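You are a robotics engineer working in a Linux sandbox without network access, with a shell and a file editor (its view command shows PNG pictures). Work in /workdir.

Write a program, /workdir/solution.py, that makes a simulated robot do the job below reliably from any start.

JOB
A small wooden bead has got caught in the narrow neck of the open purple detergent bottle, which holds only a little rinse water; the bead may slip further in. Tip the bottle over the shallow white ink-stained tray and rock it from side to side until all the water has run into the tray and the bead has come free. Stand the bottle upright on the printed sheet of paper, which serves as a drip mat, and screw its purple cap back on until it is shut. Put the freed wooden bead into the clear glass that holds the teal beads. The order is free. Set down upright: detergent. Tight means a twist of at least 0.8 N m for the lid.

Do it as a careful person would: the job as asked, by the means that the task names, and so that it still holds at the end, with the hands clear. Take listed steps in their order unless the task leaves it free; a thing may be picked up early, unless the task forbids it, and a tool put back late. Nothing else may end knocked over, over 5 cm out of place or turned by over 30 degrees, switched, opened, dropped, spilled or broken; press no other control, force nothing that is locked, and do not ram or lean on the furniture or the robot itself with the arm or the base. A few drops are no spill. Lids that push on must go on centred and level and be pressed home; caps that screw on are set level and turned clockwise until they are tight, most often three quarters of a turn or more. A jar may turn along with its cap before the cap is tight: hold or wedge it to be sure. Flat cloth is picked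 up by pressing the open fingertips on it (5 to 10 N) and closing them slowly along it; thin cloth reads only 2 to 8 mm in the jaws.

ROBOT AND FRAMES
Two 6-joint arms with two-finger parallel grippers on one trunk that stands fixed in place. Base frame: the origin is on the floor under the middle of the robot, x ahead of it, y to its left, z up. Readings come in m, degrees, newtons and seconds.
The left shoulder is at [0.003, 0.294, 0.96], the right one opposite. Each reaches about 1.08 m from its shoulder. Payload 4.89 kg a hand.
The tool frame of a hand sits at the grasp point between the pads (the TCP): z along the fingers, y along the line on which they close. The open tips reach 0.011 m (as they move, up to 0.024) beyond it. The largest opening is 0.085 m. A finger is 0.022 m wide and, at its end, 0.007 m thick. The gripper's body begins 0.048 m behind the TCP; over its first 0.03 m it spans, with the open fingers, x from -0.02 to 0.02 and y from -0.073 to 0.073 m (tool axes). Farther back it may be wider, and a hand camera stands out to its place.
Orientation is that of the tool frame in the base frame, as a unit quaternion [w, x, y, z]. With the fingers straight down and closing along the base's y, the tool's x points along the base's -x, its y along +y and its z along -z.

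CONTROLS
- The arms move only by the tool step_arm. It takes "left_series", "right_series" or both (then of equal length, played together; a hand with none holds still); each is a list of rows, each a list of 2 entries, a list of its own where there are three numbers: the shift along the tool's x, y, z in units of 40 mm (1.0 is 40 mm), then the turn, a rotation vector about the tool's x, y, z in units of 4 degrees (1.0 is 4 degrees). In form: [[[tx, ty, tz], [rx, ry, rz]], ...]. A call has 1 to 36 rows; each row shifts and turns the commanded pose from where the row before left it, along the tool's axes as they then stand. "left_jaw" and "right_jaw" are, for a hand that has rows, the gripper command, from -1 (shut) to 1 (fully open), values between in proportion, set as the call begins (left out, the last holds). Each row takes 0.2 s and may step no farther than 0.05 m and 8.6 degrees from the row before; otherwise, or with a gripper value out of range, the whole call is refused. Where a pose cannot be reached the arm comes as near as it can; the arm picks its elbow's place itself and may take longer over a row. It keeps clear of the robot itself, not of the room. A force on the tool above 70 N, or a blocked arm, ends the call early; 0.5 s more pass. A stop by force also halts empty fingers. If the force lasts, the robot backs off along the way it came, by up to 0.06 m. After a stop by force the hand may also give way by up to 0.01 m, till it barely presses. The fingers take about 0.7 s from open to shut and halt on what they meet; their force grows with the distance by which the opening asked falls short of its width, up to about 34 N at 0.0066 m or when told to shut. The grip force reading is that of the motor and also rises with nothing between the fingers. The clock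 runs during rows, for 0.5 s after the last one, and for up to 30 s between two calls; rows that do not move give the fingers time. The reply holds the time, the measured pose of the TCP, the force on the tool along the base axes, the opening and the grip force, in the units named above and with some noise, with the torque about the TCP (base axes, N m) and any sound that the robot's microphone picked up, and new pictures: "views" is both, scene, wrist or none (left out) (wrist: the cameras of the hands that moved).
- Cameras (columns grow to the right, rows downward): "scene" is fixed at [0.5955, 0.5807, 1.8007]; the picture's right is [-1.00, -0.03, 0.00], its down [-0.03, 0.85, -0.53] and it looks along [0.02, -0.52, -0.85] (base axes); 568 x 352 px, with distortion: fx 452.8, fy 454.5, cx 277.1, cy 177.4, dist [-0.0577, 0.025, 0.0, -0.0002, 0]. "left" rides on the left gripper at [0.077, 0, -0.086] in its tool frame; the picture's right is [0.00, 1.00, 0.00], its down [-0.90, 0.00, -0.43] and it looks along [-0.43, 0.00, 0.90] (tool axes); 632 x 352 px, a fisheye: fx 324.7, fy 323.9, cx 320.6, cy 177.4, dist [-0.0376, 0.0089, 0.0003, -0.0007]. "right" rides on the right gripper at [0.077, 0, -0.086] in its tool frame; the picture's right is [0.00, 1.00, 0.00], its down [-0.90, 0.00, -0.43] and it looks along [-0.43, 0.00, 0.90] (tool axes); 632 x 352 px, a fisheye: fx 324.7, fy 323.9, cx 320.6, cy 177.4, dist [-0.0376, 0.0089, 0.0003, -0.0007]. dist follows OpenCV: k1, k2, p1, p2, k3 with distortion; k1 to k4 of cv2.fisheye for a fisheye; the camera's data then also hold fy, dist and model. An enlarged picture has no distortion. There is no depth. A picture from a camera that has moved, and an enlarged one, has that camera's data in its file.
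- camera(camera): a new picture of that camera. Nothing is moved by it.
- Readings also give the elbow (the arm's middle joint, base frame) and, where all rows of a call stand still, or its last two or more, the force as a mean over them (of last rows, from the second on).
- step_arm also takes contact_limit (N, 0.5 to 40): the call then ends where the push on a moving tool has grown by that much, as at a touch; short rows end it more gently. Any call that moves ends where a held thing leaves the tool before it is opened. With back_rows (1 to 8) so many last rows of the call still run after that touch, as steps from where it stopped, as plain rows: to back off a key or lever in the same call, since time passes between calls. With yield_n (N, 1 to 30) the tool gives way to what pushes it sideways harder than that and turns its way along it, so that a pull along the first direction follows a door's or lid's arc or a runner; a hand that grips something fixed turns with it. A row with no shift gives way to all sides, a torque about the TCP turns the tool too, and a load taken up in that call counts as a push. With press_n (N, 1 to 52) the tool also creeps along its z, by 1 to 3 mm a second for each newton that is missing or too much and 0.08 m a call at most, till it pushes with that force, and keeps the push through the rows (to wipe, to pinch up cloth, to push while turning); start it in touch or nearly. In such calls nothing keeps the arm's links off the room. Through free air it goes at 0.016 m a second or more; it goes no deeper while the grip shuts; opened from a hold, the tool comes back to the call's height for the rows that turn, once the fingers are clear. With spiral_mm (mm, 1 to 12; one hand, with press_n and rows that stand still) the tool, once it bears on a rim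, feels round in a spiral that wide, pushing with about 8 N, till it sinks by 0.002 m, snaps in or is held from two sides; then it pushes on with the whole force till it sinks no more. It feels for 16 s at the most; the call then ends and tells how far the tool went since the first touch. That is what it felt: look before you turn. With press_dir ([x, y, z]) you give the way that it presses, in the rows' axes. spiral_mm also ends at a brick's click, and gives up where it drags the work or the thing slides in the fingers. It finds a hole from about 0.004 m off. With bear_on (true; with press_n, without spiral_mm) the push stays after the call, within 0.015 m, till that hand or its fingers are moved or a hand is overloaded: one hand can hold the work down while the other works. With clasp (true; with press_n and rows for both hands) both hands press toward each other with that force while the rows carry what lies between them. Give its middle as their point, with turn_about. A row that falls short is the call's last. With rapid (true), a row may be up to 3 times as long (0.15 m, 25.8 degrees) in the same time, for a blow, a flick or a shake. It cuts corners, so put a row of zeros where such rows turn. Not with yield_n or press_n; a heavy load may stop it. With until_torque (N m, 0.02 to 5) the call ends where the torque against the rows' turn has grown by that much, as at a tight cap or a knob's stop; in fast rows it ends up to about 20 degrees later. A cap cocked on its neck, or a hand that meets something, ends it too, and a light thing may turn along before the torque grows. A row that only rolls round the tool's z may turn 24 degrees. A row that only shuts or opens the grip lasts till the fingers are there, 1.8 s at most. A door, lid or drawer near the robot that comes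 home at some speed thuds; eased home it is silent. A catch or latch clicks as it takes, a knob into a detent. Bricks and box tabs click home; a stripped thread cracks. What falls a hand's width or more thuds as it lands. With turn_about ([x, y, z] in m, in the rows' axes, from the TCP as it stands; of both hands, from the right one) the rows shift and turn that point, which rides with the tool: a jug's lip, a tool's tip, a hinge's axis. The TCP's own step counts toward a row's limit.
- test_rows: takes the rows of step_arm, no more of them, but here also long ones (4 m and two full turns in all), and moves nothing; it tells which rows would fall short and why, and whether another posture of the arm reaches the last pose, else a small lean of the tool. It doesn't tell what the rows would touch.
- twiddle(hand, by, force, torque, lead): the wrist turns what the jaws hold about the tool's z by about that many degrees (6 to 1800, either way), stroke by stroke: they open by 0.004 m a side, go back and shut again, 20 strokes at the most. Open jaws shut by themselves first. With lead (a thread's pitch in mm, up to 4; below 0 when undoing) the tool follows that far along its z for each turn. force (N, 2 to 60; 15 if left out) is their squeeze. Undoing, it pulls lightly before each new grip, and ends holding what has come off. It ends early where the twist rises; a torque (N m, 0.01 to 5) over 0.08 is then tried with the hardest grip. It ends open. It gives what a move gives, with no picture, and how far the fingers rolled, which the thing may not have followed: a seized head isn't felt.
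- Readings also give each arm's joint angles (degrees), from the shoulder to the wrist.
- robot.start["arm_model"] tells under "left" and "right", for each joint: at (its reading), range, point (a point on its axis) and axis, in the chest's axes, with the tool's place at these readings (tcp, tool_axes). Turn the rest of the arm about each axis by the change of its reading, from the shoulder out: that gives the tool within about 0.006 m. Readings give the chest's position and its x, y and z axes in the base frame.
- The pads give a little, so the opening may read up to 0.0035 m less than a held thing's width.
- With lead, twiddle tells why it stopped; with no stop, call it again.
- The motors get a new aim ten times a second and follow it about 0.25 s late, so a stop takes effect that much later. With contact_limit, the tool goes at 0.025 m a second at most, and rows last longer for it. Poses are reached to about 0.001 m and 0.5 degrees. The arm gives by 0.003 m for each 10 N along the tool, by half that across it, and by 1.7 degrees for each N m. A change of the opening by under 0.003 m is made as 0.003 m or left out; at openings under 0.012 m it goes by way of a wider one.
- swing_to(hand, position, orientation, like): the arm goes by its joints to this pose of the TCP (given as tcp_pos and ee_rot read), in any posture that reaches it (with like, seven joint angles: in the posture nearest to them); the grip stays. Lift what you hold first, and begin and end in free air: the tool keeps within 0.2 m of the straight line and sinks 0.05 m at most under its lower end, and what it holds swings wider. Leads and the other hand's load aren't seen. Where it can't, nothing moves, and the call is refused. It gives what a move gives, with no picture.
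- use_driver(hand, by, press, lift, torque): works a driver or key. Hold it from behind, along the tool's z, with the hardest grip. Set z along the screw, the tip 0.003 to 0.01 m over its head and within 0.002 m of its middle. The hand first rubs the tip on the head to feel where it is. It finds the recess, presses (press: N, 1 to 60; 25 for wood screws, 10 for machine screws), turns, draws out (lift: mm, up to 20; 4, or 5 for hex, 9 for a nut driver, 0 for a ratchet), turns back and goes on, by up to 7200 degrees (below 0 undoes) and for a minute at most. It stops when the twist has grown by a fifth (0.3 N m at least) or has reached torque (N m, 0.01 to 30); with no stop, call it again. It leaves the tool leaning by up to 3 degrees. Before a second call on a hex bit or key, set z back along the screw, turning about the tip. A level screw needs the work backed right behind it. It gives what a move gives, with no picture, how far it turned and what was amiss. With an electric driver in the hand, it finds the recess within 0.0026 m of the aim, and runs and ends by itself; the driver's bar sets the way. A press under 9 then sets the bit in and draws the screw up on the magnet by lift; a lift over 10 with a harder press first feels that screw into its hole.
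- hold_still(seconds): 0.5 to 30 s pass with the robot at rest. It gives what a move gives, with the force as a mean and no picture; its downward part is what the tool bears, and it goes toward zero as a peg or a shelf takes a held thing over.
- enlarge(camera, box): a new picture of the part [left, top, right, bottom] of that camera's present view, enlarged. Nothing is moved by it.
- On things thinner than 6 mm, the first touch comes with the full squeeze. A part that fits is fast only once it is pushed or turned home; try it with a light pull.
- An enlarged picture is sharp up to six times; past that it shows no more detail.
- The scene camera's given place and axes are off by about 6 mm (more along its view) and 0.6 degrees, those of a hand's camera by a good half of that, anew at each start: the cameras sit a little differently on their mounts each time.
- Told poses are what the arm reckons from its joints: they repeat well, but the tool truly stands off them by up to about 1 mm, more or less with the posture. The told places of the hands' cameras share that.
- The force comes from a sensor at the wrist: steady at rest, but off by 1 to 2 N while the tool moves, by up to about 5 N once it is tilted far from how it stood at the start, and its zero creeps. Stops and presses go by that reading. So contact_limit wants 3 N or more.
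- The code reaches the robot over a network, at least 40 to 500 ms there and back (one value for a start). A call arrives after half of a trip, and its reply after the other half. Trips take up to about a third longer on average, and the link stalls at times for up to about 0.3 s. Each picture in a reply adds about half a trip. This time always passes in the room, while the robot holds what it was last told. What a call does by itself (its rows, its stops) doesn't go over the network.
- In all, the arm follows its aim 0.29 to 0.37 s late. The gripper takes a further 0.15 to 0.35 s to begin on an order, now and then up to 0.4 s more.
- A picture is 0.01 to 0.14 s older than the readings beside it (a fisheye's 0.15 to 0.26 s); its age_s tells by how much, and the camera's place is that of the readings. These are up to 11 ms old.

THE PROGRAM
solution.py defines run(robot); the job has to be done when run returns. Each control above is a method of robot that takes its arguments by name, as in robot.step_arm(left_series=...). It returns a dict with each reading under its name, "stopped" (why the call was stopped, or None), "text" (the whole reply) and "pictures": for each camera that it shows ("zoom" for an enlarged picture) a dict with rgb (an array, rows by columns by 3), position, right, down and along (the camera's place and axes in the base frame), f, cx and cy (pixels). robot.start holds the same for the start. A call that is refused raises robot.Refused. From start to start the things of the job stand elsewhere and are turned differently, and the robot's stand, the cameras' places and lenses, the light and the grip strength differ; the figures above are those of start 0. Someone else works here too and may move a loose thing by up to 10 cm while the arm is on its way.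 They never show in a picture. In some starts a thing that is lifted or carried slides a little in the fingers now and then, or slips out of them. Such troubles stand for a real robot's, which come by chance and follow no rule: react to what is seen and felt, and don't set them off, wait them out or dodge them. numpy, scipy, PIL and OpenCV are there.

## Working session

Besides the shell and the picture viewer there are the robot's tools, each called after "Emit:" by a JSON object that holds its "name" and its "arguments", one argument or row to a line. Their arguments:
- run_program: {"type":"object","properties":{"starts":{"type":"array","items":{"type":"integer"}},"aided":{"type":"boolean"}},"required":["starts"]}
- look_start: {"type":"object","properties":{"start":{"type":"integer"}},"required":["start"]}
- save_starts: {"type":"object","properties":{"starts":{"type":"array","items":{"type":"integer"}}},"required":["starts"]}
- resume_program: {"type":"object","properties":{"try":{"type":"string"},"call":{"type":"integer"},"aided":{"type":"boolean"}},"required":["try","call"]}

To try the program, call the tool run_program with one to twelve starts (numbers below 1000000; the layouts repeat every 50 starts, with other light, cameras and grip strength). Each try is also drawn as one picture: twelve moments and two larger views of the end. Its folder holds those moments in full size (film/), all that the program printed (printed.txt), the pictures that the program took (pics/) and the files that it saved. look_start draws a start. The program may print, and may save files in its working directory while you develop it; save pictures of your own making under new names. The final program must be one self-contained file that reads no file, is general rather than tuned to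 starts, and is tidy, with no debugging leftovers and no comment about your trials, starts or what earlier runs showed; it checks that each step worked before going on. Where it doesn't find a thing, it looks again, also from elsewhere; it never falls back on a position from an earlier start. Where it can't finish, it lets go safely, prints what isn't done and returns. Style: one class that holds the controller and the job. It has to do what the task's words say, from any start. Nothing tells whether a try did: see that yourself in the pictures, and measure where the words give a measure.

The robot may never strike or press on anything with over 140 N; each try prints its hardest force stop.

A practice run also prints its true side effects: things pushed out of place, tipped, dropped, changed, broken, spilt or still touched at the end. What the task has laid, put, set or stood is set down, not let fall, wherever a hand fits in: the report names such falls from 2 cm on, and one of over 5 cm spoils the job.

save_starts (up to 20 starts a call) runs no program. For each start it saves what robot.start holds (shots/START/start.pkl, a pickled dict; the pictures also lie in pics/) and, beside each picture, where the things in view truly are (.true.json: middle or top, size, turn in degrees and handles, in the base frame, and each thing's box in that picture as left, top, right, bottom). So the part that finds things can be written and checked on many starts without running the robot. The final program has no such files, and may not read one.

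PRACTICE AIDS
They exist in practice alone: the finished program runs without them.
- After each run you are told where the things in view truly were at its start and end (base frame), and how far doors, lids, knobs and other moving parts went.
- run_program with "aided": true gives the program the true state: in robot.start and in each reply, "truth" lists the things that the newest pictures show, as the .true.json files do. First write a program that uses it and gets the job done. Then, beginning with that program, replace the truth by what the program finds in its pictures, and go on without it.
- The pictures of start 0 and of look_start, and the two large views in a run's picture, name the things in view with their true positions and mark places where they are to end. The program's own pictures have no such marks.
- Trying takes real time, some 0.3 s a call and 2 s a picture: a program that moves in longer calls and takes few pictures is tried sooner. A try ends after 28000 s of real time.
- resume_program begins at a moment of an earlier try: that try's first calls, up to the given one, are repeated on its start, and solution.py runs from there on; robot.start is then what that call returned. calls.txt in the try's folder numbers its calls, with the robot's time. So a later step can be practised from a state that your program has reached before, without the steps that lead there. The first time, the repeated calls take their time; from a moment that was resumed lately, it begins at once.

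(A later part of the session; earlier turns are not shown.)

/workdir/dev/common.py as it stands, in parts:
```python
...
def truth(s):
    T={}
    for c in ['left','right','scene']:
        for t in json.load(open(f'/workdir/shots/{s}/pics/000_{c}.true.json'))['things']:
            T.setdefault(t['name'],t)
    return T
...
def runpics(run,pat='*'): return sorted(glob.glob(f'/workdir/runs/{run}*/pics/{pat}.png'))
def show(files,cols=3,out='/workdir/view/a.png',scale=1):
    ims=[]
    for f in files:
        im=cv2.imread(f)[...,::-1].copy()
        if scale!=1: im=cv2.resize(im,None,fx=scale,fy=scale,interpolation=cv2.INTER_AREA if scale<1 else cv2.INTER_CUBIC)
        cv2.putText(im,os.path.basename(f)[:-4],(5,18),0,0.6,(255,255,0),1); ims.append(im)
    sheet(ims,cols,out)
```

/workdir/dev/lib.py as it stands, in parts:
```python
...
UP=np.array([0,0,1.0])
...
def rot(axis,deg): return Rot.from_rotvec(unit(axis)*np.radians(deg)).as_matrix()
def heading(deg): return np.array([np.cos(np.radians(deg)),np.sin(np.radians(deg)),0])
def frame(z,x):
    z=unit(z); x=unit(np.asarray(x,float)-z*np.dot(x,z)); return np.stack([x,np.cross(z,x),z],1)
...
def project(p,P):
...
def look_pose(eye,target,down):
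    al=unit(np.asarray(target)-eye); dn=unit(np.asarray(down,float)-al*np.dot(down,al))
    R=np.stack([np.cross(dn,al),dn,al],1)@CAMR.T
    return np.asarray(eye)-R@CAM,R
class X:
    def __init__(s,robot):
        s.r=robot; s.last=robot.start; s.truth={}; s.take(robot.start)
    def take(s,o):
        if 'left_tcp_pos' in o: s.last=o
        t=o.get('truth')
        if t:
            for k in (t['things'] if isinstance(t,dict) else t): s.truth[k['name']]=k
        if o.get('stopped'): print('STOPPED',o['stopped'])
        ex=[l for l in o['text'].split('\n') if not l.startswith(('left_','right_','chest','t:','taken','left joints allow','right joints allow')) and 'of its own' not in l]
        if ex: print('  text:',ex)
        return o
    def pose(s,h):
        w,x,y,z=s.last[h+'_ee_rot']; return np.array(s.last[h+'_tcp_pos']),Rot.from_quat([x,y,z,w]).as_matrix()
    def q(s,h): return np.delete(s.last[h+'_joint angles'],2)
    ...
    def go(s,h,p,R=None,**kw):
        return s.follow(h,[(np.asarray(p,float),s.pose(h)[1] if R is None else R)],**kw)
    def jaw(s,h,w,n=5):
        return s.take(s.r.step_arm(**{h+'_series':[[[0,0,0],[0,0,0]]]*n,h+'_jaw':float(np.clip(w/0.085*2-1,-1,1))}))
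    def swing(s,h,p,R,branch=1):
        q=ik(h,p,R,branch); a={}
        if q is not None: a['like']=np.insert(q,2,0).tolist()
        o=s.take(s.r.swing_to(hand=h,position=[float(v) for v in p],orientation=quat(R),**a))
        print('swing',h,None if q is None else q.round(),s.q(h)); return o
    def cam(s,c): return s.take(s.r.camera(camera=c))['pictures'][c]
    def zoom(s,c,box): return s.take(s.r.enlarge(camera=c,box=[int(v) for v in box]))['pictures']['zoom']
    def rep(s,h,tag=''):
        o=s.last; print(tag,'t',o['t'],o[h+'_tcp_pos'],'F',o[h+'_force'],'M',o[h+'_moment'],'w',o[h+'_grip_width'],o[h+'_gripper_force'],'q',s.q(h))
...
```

View /workdir/view/a.png

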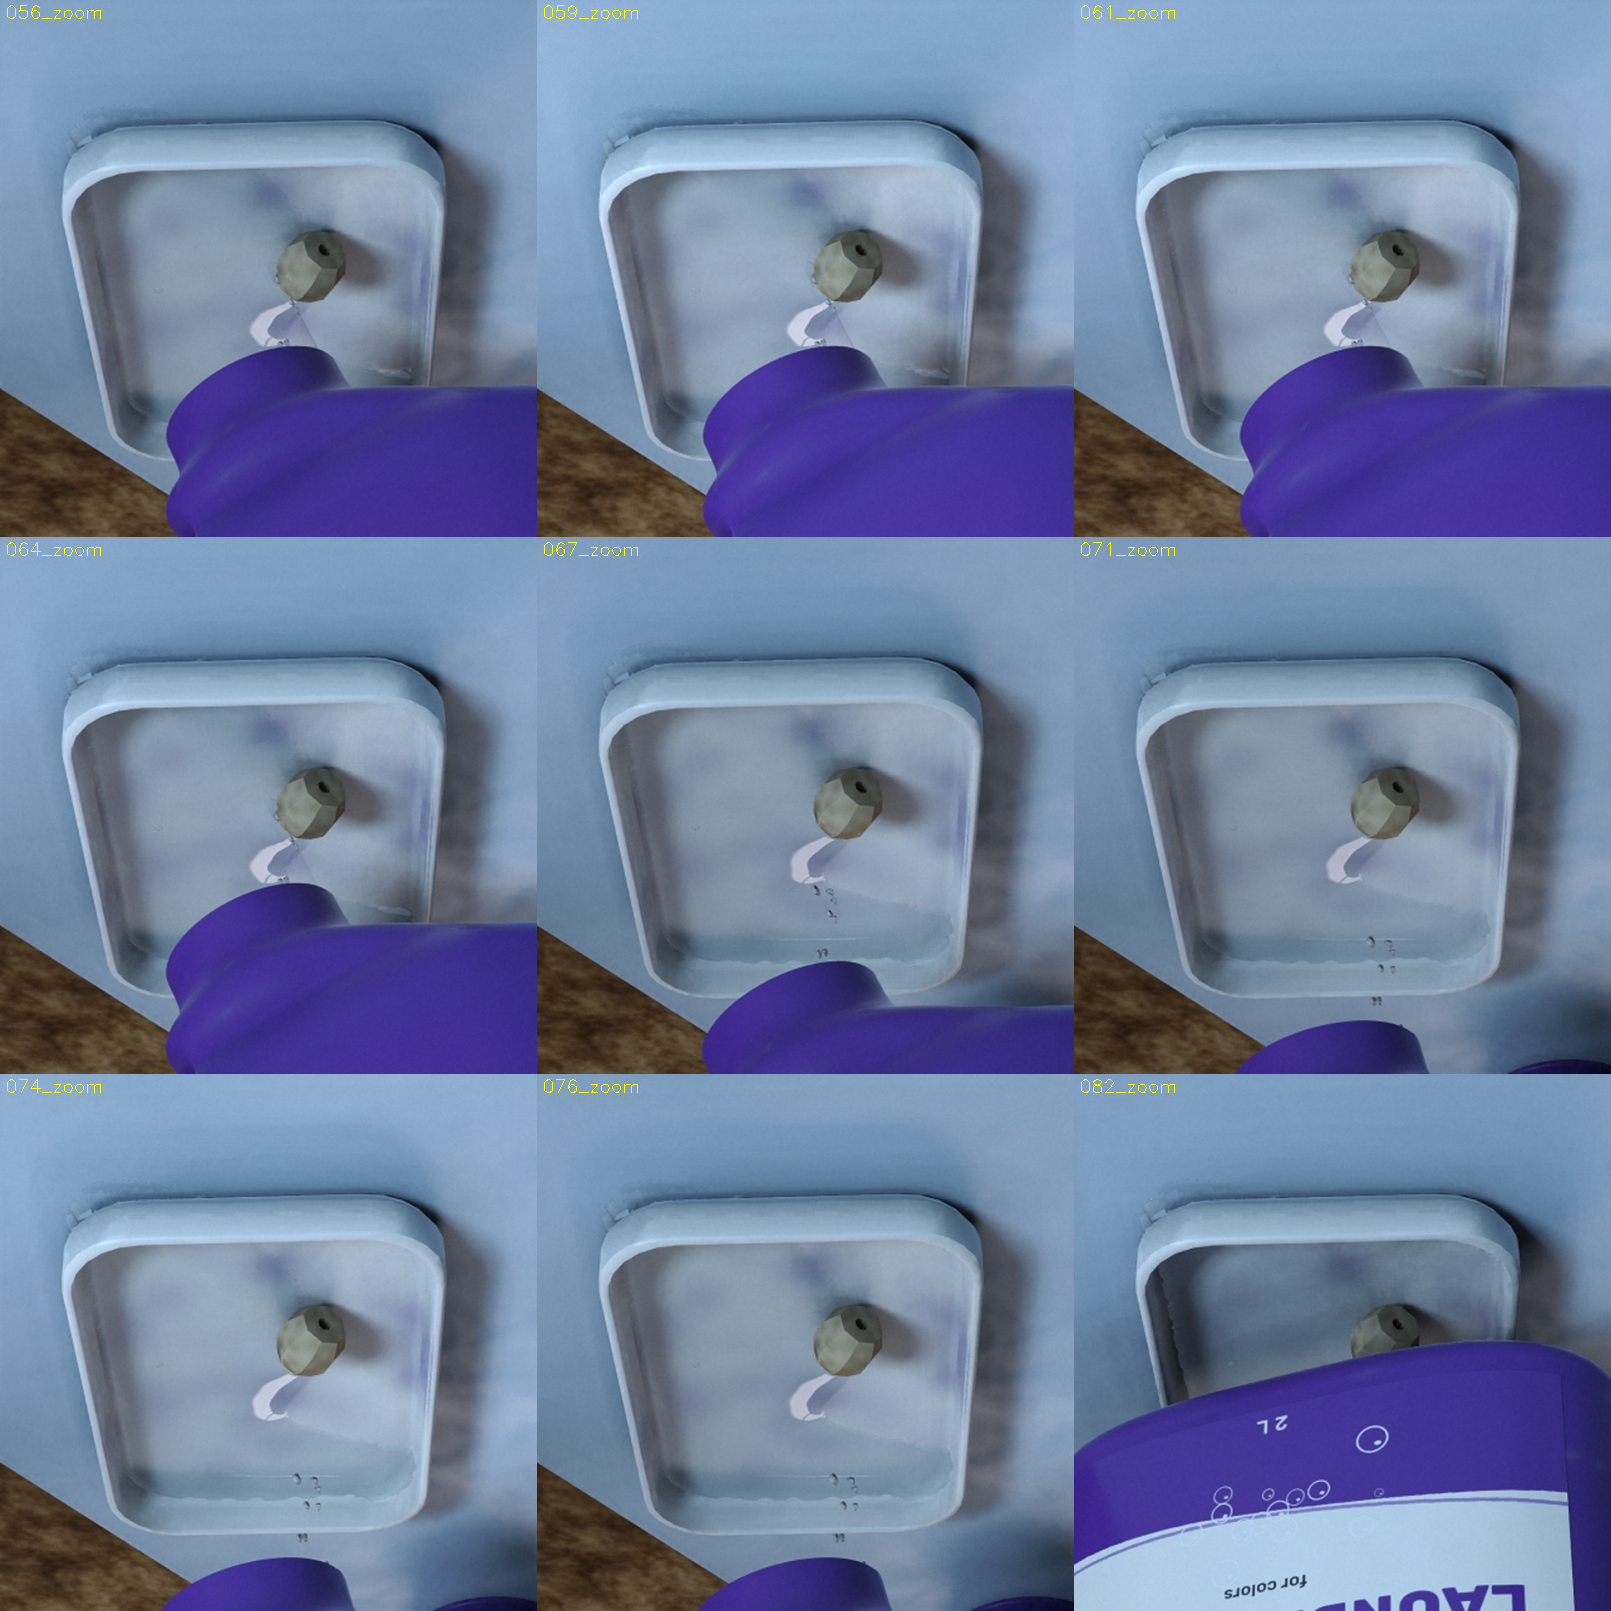

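```bash
cd /workdir/dev; cat > e4.py <<'E'
def run(robot):
    x=X(robot)
    b=x.truth['laundry detergent']; c=np.array([*b['centre'][:2],0.74]); yaw=b['yaw']; B=rot(UP,yaw)
    x.go('right',*look_pose(c+0.30*heading(yaw+70)+[0,0,0.30],c+[0,0,0.25],[0,0,1]))
    R=frame(-UP,heading(yaw))
    x.go('left',c+[0,0,0.34],R,jaw=-1); x.rep('left')
    for dx,dy in [(0.028,0),(0,0.034),(0,-0.034),(-0.034,0),(0.014,0),(-0.024,0),(0,0.022),(0,-0.022),(-0.012,0)]:
        P=c+B@[dx,dy,0]
        x.go('left',P+[0,0,0.32],R)
        o=x.go('left',P+[0,0,0.278],R,step=0.002,contact_limit=3)
        print(dx,dy,'tip z',round(o['left_tcp_pos'][2]-0.74-0.024,4),o['left_force'])
        x.cam('right'); print('   ',x.truth['wooden bead']['centre'],x.truth['laundry detergent']['centre'],x.truth['laundry detergent']['tilt'])
        x.go('left',P+[0,0,0.32],R)
E
cat lib.py e4.py > ../solution.py
```

```text
(no output)
```

Emit:
{"name": "run_program", "arguments": {
  "starts": [5],
  "aided": true
}}

```text
start 5: the program ran to its end; ended at 53 s after 38 calls; force stops 0; side effects: none; picture: runs/007_start5/film.png
truly, at the start (base frame, m): laundry detergent middle [0.849, 0.108, 0.881], turned -162.0 degrees; mixing tray middle [0.58, 0.132, 0.748], turned 100.0 degrees; paper sheet middle [1.011, -0.212, 0.74], its own corners [[0.835, -0.222, 0.74], [0.977, -0.385, 0.74], [1.187, -0.202, 0.74], [1.046, -0.039, 0.74]], 100% lying open; wooden bead middle [0.859, 0.111, 0.99], turned 108.0 degrees; bead jar middle [0.585, 0.4, 0.786], turned -40.0 degrees
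truly, at the end (base frame, m): laundry detergent middle [0.849, 0.108, 0.881], turned -162.0 degrees; mixing tray middle [0.58, 0.132, 0.748], turned 100.0 degrees; paper sheet middle [1.011, -0.212, 0.74], its own corners [[0.835, -0.222, 0.74], [0.977, -0.385, 0.74], [1.187, -0.202, 0.74], [1.046, -0.039, 0.74]], 100% lying open; wooden bead middle [0.859, 0.112, 0.99], turned 108.0 degrees; bead jar middle [0.585, 0.4, 0.786], turned -40.0 degrees; lid middle [0.686, -0.021, 0.76], turned -45.0 degrees
10 (left hand): the force on the tool changed by as much as was asked; the commanded pose now lies on the row's line, as far along as the tool got
  text: ["stopped in row 10 (left hand): the force on the tool changed by as much as was asked; the commanded pose now lies on the row's line, as far along as the tool got"]
-0.024 0 tip z 0.283 [-0.4, 0.0, 0.0]
    [0.858, 0.111, 0.99] [0.849, 0.108, 0.881] 0
  text: ['left hand out of reach, approached as far as the arm can: row 1 (row 1: joint 3 at its end (1 is at the shoulder); short by 0.014 m and 0.0 degrees)']
  text: ['left hand out of reach, approached as far as the arm can: row 1 (row 1: joint 3 at its end (1 is at the shoulder); short by 0.02 m and 0.0 degrees)']
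STOPPED stopped in row 10 (left hand): the force on the tool changed by as much as was asked; the commanded pose now lies on the row's line, as far along as the tool got
  text: ["stopped in row 10 (left hand): the force on the tool changed by as much as was asked; the commanded pose now lies on the row's line, as far along as the tool got"]
0 0.022 tip z 0.277 [-0.3, 0.1, 0.6]
    [0.86, 0.11, 0.99] [0.85, 0.108, 0.882] 0
  text: ['left hand out of reach, approached as far as the arm can: row 1 (row 1: joint 3 at its end (1 is at the shoulder); short by 0.012 m and 0.0 degrees)']
STOPPED stopped in row 9 (left hand): the force on the tool changed by as much as was asked; the commanded pose now lies on the row's line, as far along as the tool got
  text: ["stopped in row 9 (left hand): the force on the tool changed by as much as was asked; the commanded pose now lies on the row's line, as far along as the tool got"]
0 -0.022 tip z 0.2828 [0.1, -0.3, 1.3]
    [0.859, 0.112, 0.99] [0.849, 0.108, 0.881] 0
  text: ['left hand out of reach, approached as far as the arm can: row 1 (row 1: joint 3 at its end (1 is at the shoulder); short by 0.005 m and 0.0 degrees)']
STOPPED stopped in row 9 (left hand): the force on the tool changed by as much as was asked; the commanded pose now lies on the row's line, as far along as the tool got
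  text: ["stopped in row 9 (left hand): the force on the tool changed by as much as was asked; the commanded pose now lies on the row's line, as far along as the tool got"]
-0.012 0 tip z 0.2822 [-0.2, -0.7, 0.5]
    [0.859, 0.112, 0.99] [0.849, 0.108, 0.882] 0
  text: ['left hand out of reach, approached as far as the arm can: row 1 (row 1: joint 3 at its end (1 is at the shoulder); short by 0.006 m and 0.0 degrees)']
```

```bash
cd /workdir; cat runs/007*/printed.txt | cut -c1-200
```

```text
  text: ['left hand out of reach, approached as far as the arm can: row 12 (row 12: joint 3 at its end (1 is at the shoulder); short by 0.005 m and 0.0 degrees)']
 t 7.1 [0.8451, 0.1097, 1.08] F [0.3, -0.3, -0.3] M [0.02, 0.03, 0.0] w 0.0 25.0 q [12.5 63.1  1.3 64.6 90.1 30.4]
STOPPED stopped in row 10 (left hand): the force on the tool changed by as much as was asked; the commanded pose now lies on the row's line, as far along as the tool got
  text: ["stopped in row 10 (left hand): the force on the tool changed by as much as was asked; the commanded pose now lies on the row's line, as far along as the tool got"]
0.028 0 tip z 0.2828 [0.2, -0.1, 0.7]
    [0.859, 0.111, 0.99] [0.849, 0.108, 0.881] 0
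  text: ['left hand out of reach, approached as far as the arm can: row 2 (row 2: joint 3 at its end (1 is at the shoulder); short by 0.019 m and 0.0 degrees)']
STOPPED stopped in row 10 (left hand): the force on the tool changed by as much as was asked; the commanded pose now lies on the row's line, as far along as the tool got
  text: ["stopped in row 10 (left hand): the force on the tool changed by as much as was asked; the commanded pose now lies on the row's line, as far along as the tool got"]
0 0.034 tip z 0.2827 [-0.4, 0.1, 0.9]
    [0.859, 0.111, 0.99] [0.849, 0.108, 0.882] 0
  text: ['left hand out of reach, approached as far as the arm can: row 1 (row 1: joint 3 at its end (1 is at the shoulder); short by 0.017 m and 0.0 degrees)']
STOPPED stopped in row 13 (left hand): the force on the tool changed by as much as was asked; the commanded pose now lies on the row's line, as far along as the tool got
  text: ["stopped in row 13 (left hand): the force on the tool changed by as much as was asked; the commanded pose now lies on the row's line, as far along as the tool got"]
0 -0.034 tip z 0.2769 [0.2, -0.1, 1.0]
    [0.859, 0.111, 0.99] [0.849, 0.108, 0.881] 0
  text: ['left hand out of reach, approached as far as the arm can: row 2 (row 2: joint 3 at its end (1 is at the shoulder); short by 0.022 m and 0.0 degrees)']
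STOPPED stopped in row 10 (left hand): the force on the tool changed by as much as was asked; the commanded pose now lies on the row's line, as far along as the tool got
  text: ["stopped in row 10 (left hand): the force on the tool changed by as much as was asked; the commanded pose now lies on the row's line, as far along as the tool got"]
-0.034 0 tip z 0.2827 [0.2, 0.2, 1.3]
    [0.859, 0.111, 0.99] [0.849, 0.108, 0.881] 0
  text: ['left hand out of reach, approached as far as the arm can: row 1 (row 1: joint 3 at its end (1 is at the shoulder); short by 0.021 m and 0.0 degrees)']
STOPPED stopped in row 10 (left hand): the force on the tool changed by as much as was asked; the commanded pose now lies on the row's line, as far along as the tool got
  text: ["stopped in row 10 (left hand): the force on the tool changed by as much as was asked; the commanded pose now lies on the row's line, as far along as the tool got"]
0.014 0 tip z 0.2831 [0.0, -0.2, 0.9]
    [0.858, 0.111, 0.99] [0.849, 0.108, 0.881] 0
  text: ['left hand out of reach, approached as far as the arm can: row 1 (row 1: joint 3 at its end (1 is at the shoulder); short by 0.017 m and 0.0 degrees)']
STOPPED stopped in row 10 (left hand): the force on the tool changed by as much as was asked; the commanded pose now lies on the row's line, as far along as the tool got
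  text: ["stopped in row 10 (left hand): the force on the tool changed by as much as was asked; the commanded pose now lies on the row's line, as far along as the tool got"]
-0.024 0 tip z 0.283 [-0.4, 0.0, 0.0]
    [0.858, 0.111, 0.99] [0.849, 0.108, 0.881] 0
  text: ['left hand out of reach, approached as far as the arm can: row 1 (row 1: joint 3 at its end (1 is at the shoulder); short by 0.014 m and 0.0 degrees)']
  text: ['left hand out of reach, approached as far as the arm can: row 1 (row 1: joint 3 at its end (1 is at the shoulder); short by 0.02 m and 0.0 degrees)']
STOPPED stopped in row 10 (left hand): the force on the tool changed by as much as was asked; the commanded pose now lies on the row's line, as far along as the tool got
  text: ["stopped in row 10 (left hand): the force on the tool changed by as much as was asked; the commanded pose now lies on the row's line, as far along as the tool got"]
0 0.022 tip z 0.277 [-0.3, 0.1, 0.6]
    [0.86, 0.11, 0.99] [0.85, 0.108, 0.882] 0
  text: ['left hand out of reach, approached as far as the arm can: row 1 (row 1: joint 3 at its end (1 is at the shoulder); short by 0.012 m and 0.0 degrees)']
STOPPED stopped in row 9 (left hand): the force on the tool changed by as much as was asked; the commanded pose now lies on the row's line, as far along as the tool got
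  text: ["stopped in row 9 (left hand): the force on the tool changed by as much as was asked; the commanded pose now lies on the row's line, as far along as the tool got"]
0 -0.022 tip z 0.2828 [0.1, -0.3, 1.3]
    [0.859, 0.112, 0.99] [0.849, 0.108, 0.881] 0
  text: ['left hand out of reach, approached as far as the arm can: row 1 (row 1: joint 3 at its end (1 is at the shoulder); short by 0.005 m and 0.0 degrees)']
STOPPED stopped in row 9 (left hand): the force on the tool changed by as much as was asked; the commanded pose now lies on the row's line, as far along as the tool got
  text: ["stopped in row 9 (left hand): the force on the tool changed by as much as was asked; the commanded pose now lies on the row's line, as far along as the tool got"]
-0.012 0 tip z 0.2822 [-0.2, -0.7, 0.5]
    [0.859, 0.112, 0.99] [0.849, 0.108, 0.882] 0
  text: ['left hand out of reach, approached as far as the arm can: row 1 (row 1: joint 3 at its end (1 is at the shoulder); short by 0.006 m and 0.0 degrees)']
```

```bash
cd /workdir/dev; python3 - <<'E'
s=open('lib.py').read()
s=s.replace("        if o.get('stopped'): print('STOPPED',o['stopped'])\n","")
s=s.replace("if ex: print('  text:',ex)","if ex: print('  text:',[e[:s.n] for e in ex])")
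s=s.replace("class X:\n","class X:\n    n=110\n")
open('lib.py','w').write(s)
E
cat > e5.py <<'E'
def run(robot):
    x=X(robot)
    b=x.truth['laundry detergent']; c=np.array([*b['centre'][:2],0.74]); yaw=b['yaw']
    beta=15; B=rot(UP,yaw)
    G_R=frame([-np.cos(np.radians(beta)),0,-np.sin(np.radians(beta))],[0,0,1]); G_p=np.array([0.064,0,0.155])
    P,R=c+B@G_p,B@G_R
    x.swing('right',P-0.16*R[:,2]+[0,0,0.2],R,-1); x.rep('right')
    x.go('right',P-0.1*R[:,2],R); x.cam('right')
    x.go('right',P,R,step=0.015); x.jaw('right',0,8); x.rep('right','closed'); x.cam('right')
    x.go('right',P+[0,0,0.01],R,step=0.01)
    c=np.array([0.76,0.13,0.74]); B=rot(UP,-140); P,R=c+B@G_p,B@G_R
    x.go('right',P+[0,0,0.01],R,step=0.02); x.go('right',P,R,step=0.004); x.rep('right','down')
    # cap
    cap=np.array([0.686,-0.021,0.74])
    x.go('right',P,R); 
    x.cam('scene')
E
cat lib.py e5.py > ../solution.py
```

```text
(no output)
```

Emit:
{"name": "run_program", "arguments": {
  "starts": [5],
  "aided": true
}}

```text
start 5: the program ran to its end; ended at 19 s after 11 calls; force stops 0; side effects: detergent is still touched; picture: runs/008_start5/film.png
truly, at the start (base frame, m): laundry detergent middle [0.849, 0.108, 0.881], turned -162.0 degrees; mixing tray middle [0.58, 0.132, 0.748], turned 100.0 degrees; paper sheet middle [1.011, -0.212, 0.74], its own corners [[0.835, -0.222, 0.74], [0.977, -0.385, 0.74], [1.187, -0.202, 0.74], [1.046, -0.039, 0.74]], 100% lying open; wooden bead middle [0.859, 0.111, 0.99], turned 108.0 degrees; bead jar middle [0.585, 0.4, 0.786], turned -40.0 degrees
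truly, at the end (base frame, m): laundry detergent middle [0.761, 0.13, 0.882], turned -140.0 degrees; mixing tray middle [0.58, 0.132, 0.748], turned 100.0 degrees; paper sheet middle [1.011, -0.212, 0.74], its own corners [[0.835, -0.222, 0.74], [0.977, -0.385, 0.74], [1.187, -0.202, 0.74], [1.046, -0.039, 0.74]], 100% lying open; wooden bead middle [0.769, 0.136, 0.99], turned 130.0 degrees; bead jar middle [0.585, 0.4, 0.786], turned -40.0 degrees; lid middle [0.686, -0.021, 0.76], turned -45.0 degrees
swing right [  33.   21.   78.   -6. -104.    4.] [  32.6   20.8   78.4   -6.1 -104.2    3.8]
 t 4.8 [0.6411, 0.0406, 1.1363] F [-1.1, 0.8, -1.3] M [0.01, -0.2, -0.14] w 0.0853 0.0 q [  32.6   20.8   78.4   -6.1 -104.2    3.8]
closed t 12.9 [0.7878, 0.0885, 0.8941] F [-2.0, 0.4, -1.3] M [0.03, -0.23, -0.11] w 0.0239 42.1 q [  29.2   50.9   65.6   11.  -100.7    2.9]
down t 17.4 [0.7106, 0.0891, 0.8947] F [-0.3, -0.1, -2.6] M [0.03, -0.02, 0.03] w 0.0239 41.9 q [ 24.2  41.6  83.2  19.3 -74.8  -4.1]
```

View /workdir/runs/008_start5/film.png

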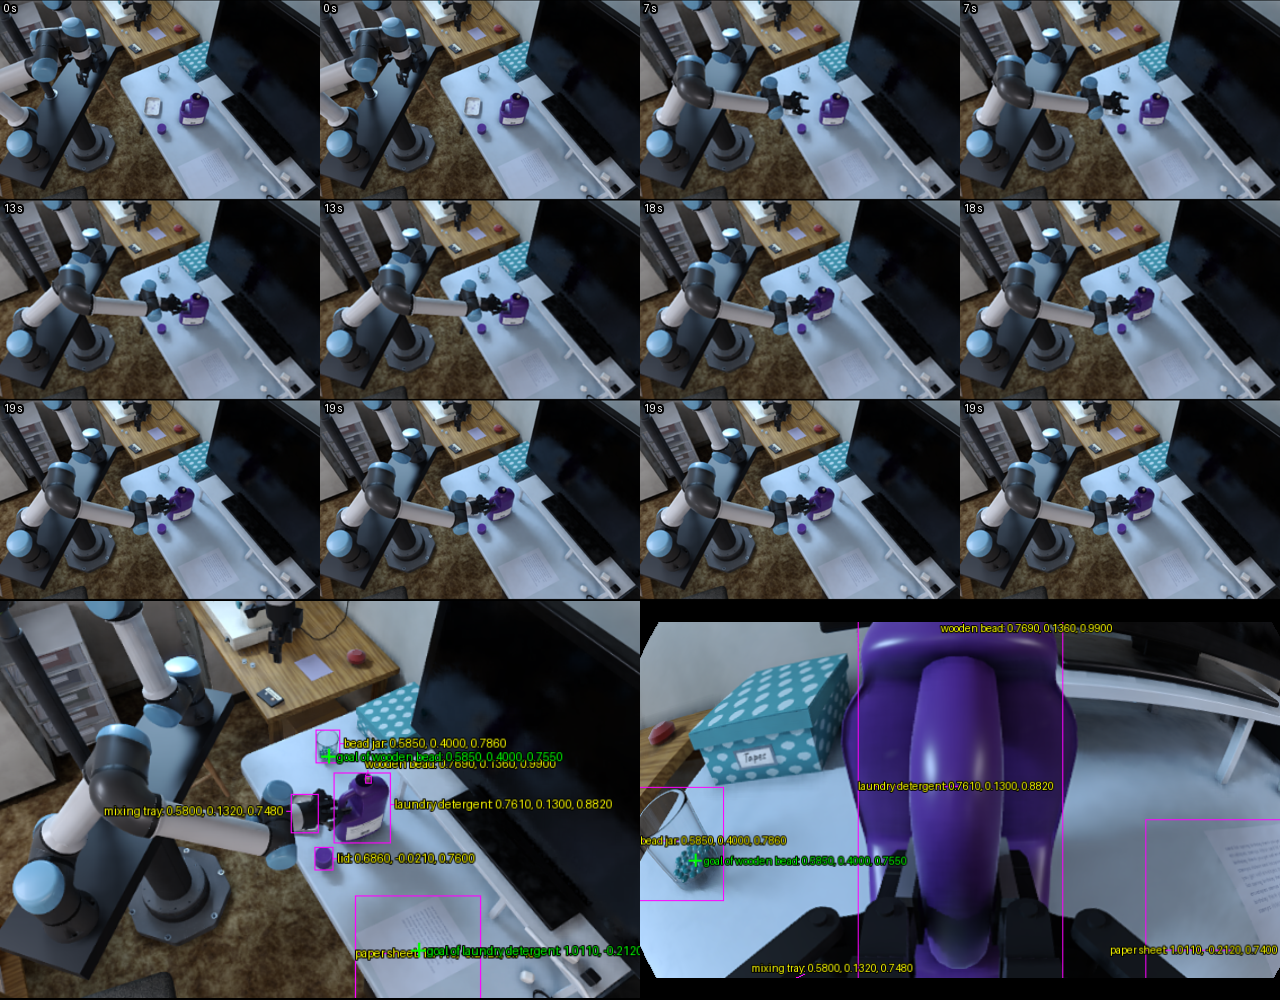

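```bash
cd /workdir/dev; cat > e6.py <<'E'
def run(robot):
    x=X(robot); x.n=300
    P,R=x.pose('right')
    c=np.array([0.761,0.130,0.74]); cap=np.array([0.686,-0.021,0.74])
    x.go('right',P+[0,0,0.02],R); x.go('right',P+[0.12,-0.32,0.02],rot(UP,-20)@R,step=0.02)
    Rl=frame(-UP,heading(170))
    x.go('left',cap+[0,0,0.15],Rl); x.cam('left'); x.go('left',cap+[0,0,0.06],Rl);x.cam('left'); x.go('left',cap+[0,0,0.032],Rl,step=0.01); x.cam('left')
    x.jaw('left',0,8); x.rep('left','cap'); x.cam('left')
    x.go('left',cap+[0,0,0.1],Rl,step=0.02); x.go('left',[0.6,0.3,1.1],Rl)
    x.go('right',P+[0,0,0.02],R,step=0.02); x.go('right',P,R,step=0.004)
    x.cam('scene'); c[:2]=x.truth['laundry detergent']['centre'][:2]; print(c)
    x.go('left',c+[0,0,0.34],Rl); x.cam('left'); x.rep('left')
    o=x.go('left',c+[0,0,0.265],Rl,step=0.003,contact_limit=5); x.rep('left'); print('cap bottom',x.pose('left')[0][2]-0.74-0.032)
    x.cam('left');x.cam('scene'); print(x.truth.get('lid'))
    p=x.cam('scene'); uv=project(p,c+[0,0,0.26]); x.zoom('scene',[uv[0]-40,uv[1]-30,uv[0]+40,uv[1]+30])
E
cat lib.py e6.py > ../solution.py
```

```text
(no output)
```

Emit:
{"name": "resume_program", "arguments": {
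  "try": "runs/008_start5",
  "call": 11,
  "aided": true
}}

```text
start 5: the program ran to its end; ended at 54 s after 22 calls; force stops 0; side effects: detergent/cap is still touched; detergent is still touched; picture: runs/009_start5/film.png
truly, at the start (base frame, m): laundry detergent middle [0.849, 0.108, 0.881], turned -162.0 degrees; mixing tray middle [0.58, 0.132, 0.748], turned 100.0 degrees; paper sheet middle [1.011, -0.212, 0.74], its own corners [[0.835, -0.222, 0.74], [0.977, -0.385, 0.74], [1.187, -0.202, 0.74], [1.046, -0.039, 0.74]], 100% lying open; wooden bead middle [0.859, 0.111, 0.99], turned 108.0 degrees; bead jar middle [0.585, 0.4, 0.786], turned -40.0 degrees
truly, at the end (base frame, m): laundry detergent middle [0.761, 0.13, 0.882], turned -140.0 degrees; mixing tray middle [0.58, 0.132, 0.748], turned 100.0 degrees; paper sheet middle [1.011, -0.212, 0.74], its own corners [[0.835, -0.222, 0.74], [0.977, -0.385, 0.74], [1.187, -0.202, 0.74], [1.046, -0.039, 0.74]], 100% lying open; bead jar middle [0.585, 0.4, 0.786], turned -40.0 degrees; lid middle [0.761, 0.131, 1.01], turned -45.0 degrees
cap t 34.3 [0.686, -0.0211, 0.7713] F [-0.1, 0.1, 0.4] M [0.01, -0.02, 0.01] w 0.058 41.1 q [ 25.1  50.5  73.1 123.5  90.   15.2]
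[0.761 0.13  0.74 ]
 t 47.8 [0.7611, 0.1302, 1.0814] F [-0.4, 0.0, 0.1] M [-0.02, -0.05, 0.01] w 0.058 41.8 q [12.3 36.7 50.1 87.  90.1  2.4]
  text: ["stopped in row 24 (left hand): the force on the tool changed by as much as was asked; the commanded pose now lies on the row's line, as far along as the tool got"]
 t 53.4 [0.7619, 0.1304, 1.021] F [0.3, 0.0, 1.3] M [0.11, 0.0, 0.0] w 0.058 41.6 q [12.3 37.3 57.8 95.  90.   2.4]
cap bottom 0.24899999999999992
{'name': 'lid', 'centre': [0.761, 0.131, 1.01], 'size': [0.058, 0.058, 0.04], 'yaw': -45.0, 'tilt': 0, 'foot_top_z': [0.99, 1.03]}
```

```bash
cd /workdir/dev; python3 -c "
from common import *
f=runpics('009','*left')[1:]+runpics('009','*zoom'); show(f,3,scale=0.85)"
```

```text
(no output)
```

View /workdir/view/a.png

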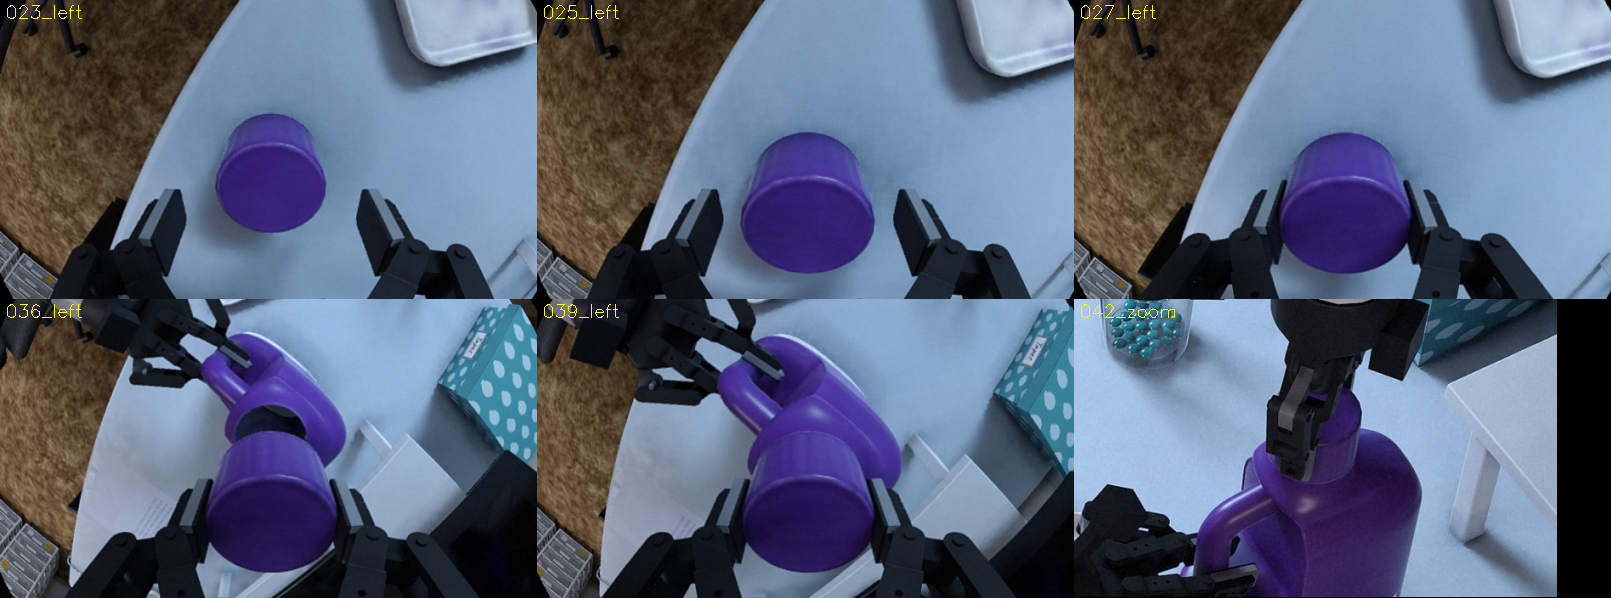

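```bash
cd /workdir/dev; cat > e7.py <<'E'
def run(robot):
    x=X(robot); x.n=400
    def st(tag):
        x.cam('scene'); o=x.last; l=x.truth.get('lid',{}); b=x.truth['laundry detergent']
        print(tag,o['left_tcp_pos'],'F',o['left_force'],'M',o['left_moment'],'RM',o['right_moment'],o['right_force'],'q6',x.q('left')[5],l.get('centre'),l.get('yaw'),l.get('tilt'),b['centre'],b['yaw'],b['tilt'])
    st('0')
    for k in range(3):
        for i in range(3):
            o=x.take(robot.step_arm(left_series=[[[0,0,0],[0,0,2]]]*7,press_n=8,until_torque=1.1)); st((k,i))
            if o['stopped']: break
        if o['stopped']: break
        x.jaw('left',0.075)
        x.take(robot.step_arm(left_series=[[[0,0,0],[0,0,-6]]]*7)); st('back')
        x.jaw('left',0)
    x.take(robot.hold_still(seconds=1)); st('held')
    o=x.take(robot.twiddle(hand='left',by=180,force=40,torque=1.2,lead=3)); st('twiddle')
E
cat lib.py e7.py > ../solution.py; tail -3 ../runs/009_start5/calls.txt
```

```text
31 53.7 s camera
32 54.0 s camera
33 54.1 s enlarge
```

Emit:
{"name": "resume_program", "arguments": {
  "try": "runs/009_start5",
  "call": 33,
  "aided": true
}}

```text
start 5: the program ran to its end; ended at 92 s after 19 calls; force stops 0; side effects: detergent/cap is still touched; detergent is still touched; picture: runs/010_start5/film.png
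truly, at the start (base frame, m): laundry detergent middle [0.849, 0.108, 0.881], turned -162.0 degrees; mixing tray middle [0.58, 0.132, 0.748], turned 100.0 degrees; paper sheet middle [1.011, -0.212, 0.74], its own corners [[0.835, -0.222, 0.74], [0.977, -0.385, 0.74], [1.187, -0.202, 0.74], [1.046, -0.039, 0.74]], 100% lying open; wooden bead middle [0.859, 0.111, 0.99], turned 108.0 degrees; bead jar middle [0.585, 0.4, 0.786], turned -40.0 degrees
truly, at the end (base frame, m): laundry detergent middle [0.768, 0.101, 0.882], turned -167.0 degrees; mixing tray middle [0.58, 0.132, 0.748], turned 100.0 degrees; paper sheet middle [1.011, -0.212, 0.74], its own corners [[0.835, -0.222, 0.74], [0.977, -0.385, 0.74], [1.187, -0.202, 0.74], [1.046, -0.039, 0.74]], 100% lying open; wooden bead middle [0.776, 0.109, 0.991], turned 104.0 degrees; bead jar middle [0.585, 0.4, 0.786], turned -40.0 degrees; lid middle [0.768, 0.105, 1.007], turned 24.0 degrees
0 [0.7617, 0.1302, 1.0208] F [0.4, 0.3, 0.9] M [0.1, -0.03, 0.0] RM [0.08, -0.13, 0.0] [-0.7, -0.4, -2.0] q6 2.4 [0.761, 0.131, 1.01] -45.0 0 [0.761, 0.13, 0.882] -140.0 0
(0, 0) [0.761, 0.1303, 1.0202] F [-0.1, 0.1, 6.2] M [0.23, 0.05, 0.06] RM [0.09, -0.19, 0.02] [-0.8, 0.0, -2.7] q6 -53.8 [0.761, 0.131, 1.009] -101.0 0 [0.761, 0.13, 0.882] -140.0 0
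(0, 1) [0.761, 0.1298, 1.0196] F [-0.3, -0.1, 7.8] M [0.09, 0.07, 0.08] RM [0.2, -0.19, -0.06] [-0.6, -0.8, -4.2] q6 -109.8 [0.761, 0.13, 1.008] -157.0 0 [0.761, 0.13, 0.882] -140.0 0
(0, 2) [0.7612, 0.13, 1.0189] F [-1.0, 0.2, 7.5] M [0.07, 0.03, 0.06] RM [0.16, -0.1, -0.1] [-0.1, -0.8, -3.6] q6 -165.6 [0.762, 0.13, 1.008] 147.0 0 [0.761, 0.13, 0.882] -140.0 0
back [0.7612, 0.1304, 1.0155] F [0.0, 0.0, 0.1] M [0.01, 0.0, 0.01] RM [0.12, -0.12, 0.04] [-0.2, -0.1, -1.6] q6 2.1 [0.762, 0.131, 1.008] 147.0 0 [0.761, 0.13, 0.882] -140.0 0
(1, 0) [0.7611, 0.1304, 1.015] F [-0.7, 0.2, 7.8] M [0.02, 0.05, 0.06] RM [0.14, -0.14, -0.02] [-0.7, -0.5, -3.9] q6 -53.7 [0.761, 0.13, 1.007] 91.0 0 [0.761, 0.13, 0.882] -140.0 0
  text: ['stopped in row 7 (left hand): the torque grew by the amount asked; the commanded pose is now the measured one']
(1, 1) [0.7629, 0.1272, 1.015] F [0.5, 0.0, 1.7] M [0.01, 0.08, -0.42] RM [0.13, -0.25, 0.41] [-0.4, -0.6, -1.6] q6 -99.7 [0.763, 0.127, 1.007] 46.0 1 [0.763, 0.125, 0.882] -147.0 1
held [0.7626, 0.1273, 1.015] F [-0.2, 1.2, 0.3] M [0.1, 0.14, -0.5] RM [0.16, -0.29, 0.41] [0.2, -1.3, -2.2] q6 -99.3 [0.763, 0.127, 1.007] 46.0 1 [0.763, 0.126, 0.882] -147.0 1
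  text: ['fingers rolled: 9.0', 'strokes: 2', 'stopped: the twist at the wrist rose to the torque asked for']
twiddle [0.7692, 0.1169, 1.0192] F [0.2, -0.5, -0.3] M [0.04, 0.0, 0.02] RM [0.11, -0.23, -0.01] [-0.7, -0.2, -1.9] q6 -121.4 [0.768, 0.105, 1.007] 24.0 2 [0.768, 0.101, 0.882] -167.0 2
```

```bash
cd /workdir; cat runs/010*/printed.txt
```

```text
0 [0.7617, 0.1302, 1.0208] F [0.4, 0.3, 0.9] M [0.1, -0.03, 0.0] RM [0.08, -0.13, 0.0] [-0.7, -0.4, -2.0] q6 2.4 [0.761, 0.131, 1.01] -45.0 0 [0.761, 0.13, 0.882] -140.0 0
(0, 0) [0.761, 0.1303, 1.0202] F [-0.1, 0.1, 6.2] M [0.23, 0.05, 0.06] RM [0.09, -0.19, 0.02] [-0.8, 0.0, -2.7] q6 -53.8 [0.761, 0.131, 1.009] -101.0 0 [0.761, 0.13, 0.882] -140.0 0
(0, 1) [0.761, 0.1298, 1.0196] F [-0.3, -0.1, 7.8] M [0.09, 0.07, 0.08] RM [0.2, -0.19, -0.06] [-0.6, -0.8, -4.2] q6 -109.8 [0.761, 0.13, 1.008] -157.0 0 [0.761, 0.13, 0.882] -140.0 0
(0, 2) [0.7612, 0.13, 1.0189] F [-1.0, 0.2, 7.5] M [0.07, 0.03, 0.06] RM [0.16, -0.1, -0.1] [-0.1, -0.8, -3.6] q6 -165.6 [0.762, 0.13, 1.008] 147.0 0 [0.761, 0.13, 0.882] -140.0 0
back [0.7612, 0.1304, 1.0155] F [0.0, 0.0, 0.1] M [0.01, 0.0, 0.01] RM [0.12, -0.12, 0.04] [-0.2, -0.1, -1.6] q6 2.1 [0.762, 0.131, 1.008] 147.0 0 [0.761, 0.13, 0.882] -140.0 0
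(1, 0) [0.7611, 0.1304, 1.015] F [-0.7, 0.2, 7.8] M [0.02, 0.05, 0.06] RM [0.14, -0.14, -0.02] [-0.7, -0.5, -3.9] q6 -53.7 [0.761, 0.13, 1.007] 91.0 0 [0.761, 0.13, 0.882] -140.0 0
  text: ['stopped in row 7 (left hand): the torque grew by the amount asked; the commanded pose is now the measured one']
(1, 1) [0.7629, 0.1272, 1.015] F [0.5, 0.0, 1.7] M [0.01, 0.08, -0.42] RM [0.13, -0.25, 0.41] [-0.4, -0.6, -1.6] q6 -99.7 [0.763, 0.127, 1.007] 46.0 1 [0.763, 0.125, 0.882] -147.0 1
held [0.7626, 0.1273, 1.015] F [-0.2, 1.2, 0.3] M [0.1, 0.14, -0.5] RM [0.16, -0.29, 0.41] [0.2, -1.3, -2.2] q6 -99.3 [0.763, 0.127, 1.007] 46.0 1 [0.763, 0.126, 0.882] -147.0 1
  text: ['fingers rolled: 9.0', 'strokes: 2', 'stopped: the twist at the wrist rose to the torque asked for']
twiddle [0.7692, 0.1169, 1.0192] F [0.2, -0.5, -0.3] M [0.04, 0.0, 0.02] RM [0.11, -0.23, -0.01] [-0.7, -0.2, -1.9] q6 -121.4 [0.768, 0.105, 1.007] 24.0 2 [0.768, 0.101, 0.882] -167.0 2
```

```bash
cd /workdir/dev; cat ../runs/010_start5/calls.txt | tail -20 | tr '\n' ';'; cat > e8.py <<'E'
def run(robot):
    x=X(robot); x.n=400
    def st(tag,cam=True):
        if cam: x.cam('scene')
        o=x.last; l=x.truth.get('lid',{}); b=x.truth.get('laundry detergent',{})
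        print(tag,o['left_tcp_pos'],'F',o['left_force'],'M',o['left_moment'],'RM',o['right_moment'],o['right_force'],'q6',x.q('left')[5],*((l.get('centre'),l.get('yaw'),l.get('tilt'),b['centre'],b['yaw'],b['tilt']) if cam else ()))
    st('0')
    o=x.take(robot.step_arm(left_series=[[[0,0,0],[0,0,1]]]*12,press_n=8,until_torque=0.3)); st('seat')
    for i in range(16):
        o=x.take(robot.step_arm(left_series=[[[0,0,0],[0,0,0.25]]]*2+[[[0,0,0],[0,0,0]]]*2)); st(i,i%3==0)
        if o['left_moment'][2]<-1.1 or o['left_moment'][2]>1.1: break
    st('tight')
    for i in range(22):
        o=x.take(robot.step_arm(left_series=[[[0,0,0],[0,0,-0.25]]]*2+[[[0,0,0],[0,0,0]]]*2)); st(-i,i%4==0)
E
cat lib.py e8.py > ../solution.py
```

```text
33 54.1 s enlarge;34 54.4 s camera;35 56.8 s step_arm;36 57.0 s camera;37 59.2 s step_arm;38 59.4 s camera;39 61.7 s step_arm;40 61.8 s camera;41 64.5 s step_arm;42 66.8 s step_arm;43 66.9 s camera;44 69.3 s step_arm;45 71.6 s step_arm;46 71.7 s camera;47 74.0 s step_arm;48 74.1 s camera;49 75.8 s hold_still;50 76.0 s camera;51 91.9 s twiddle;52 92.0 s camera;
```

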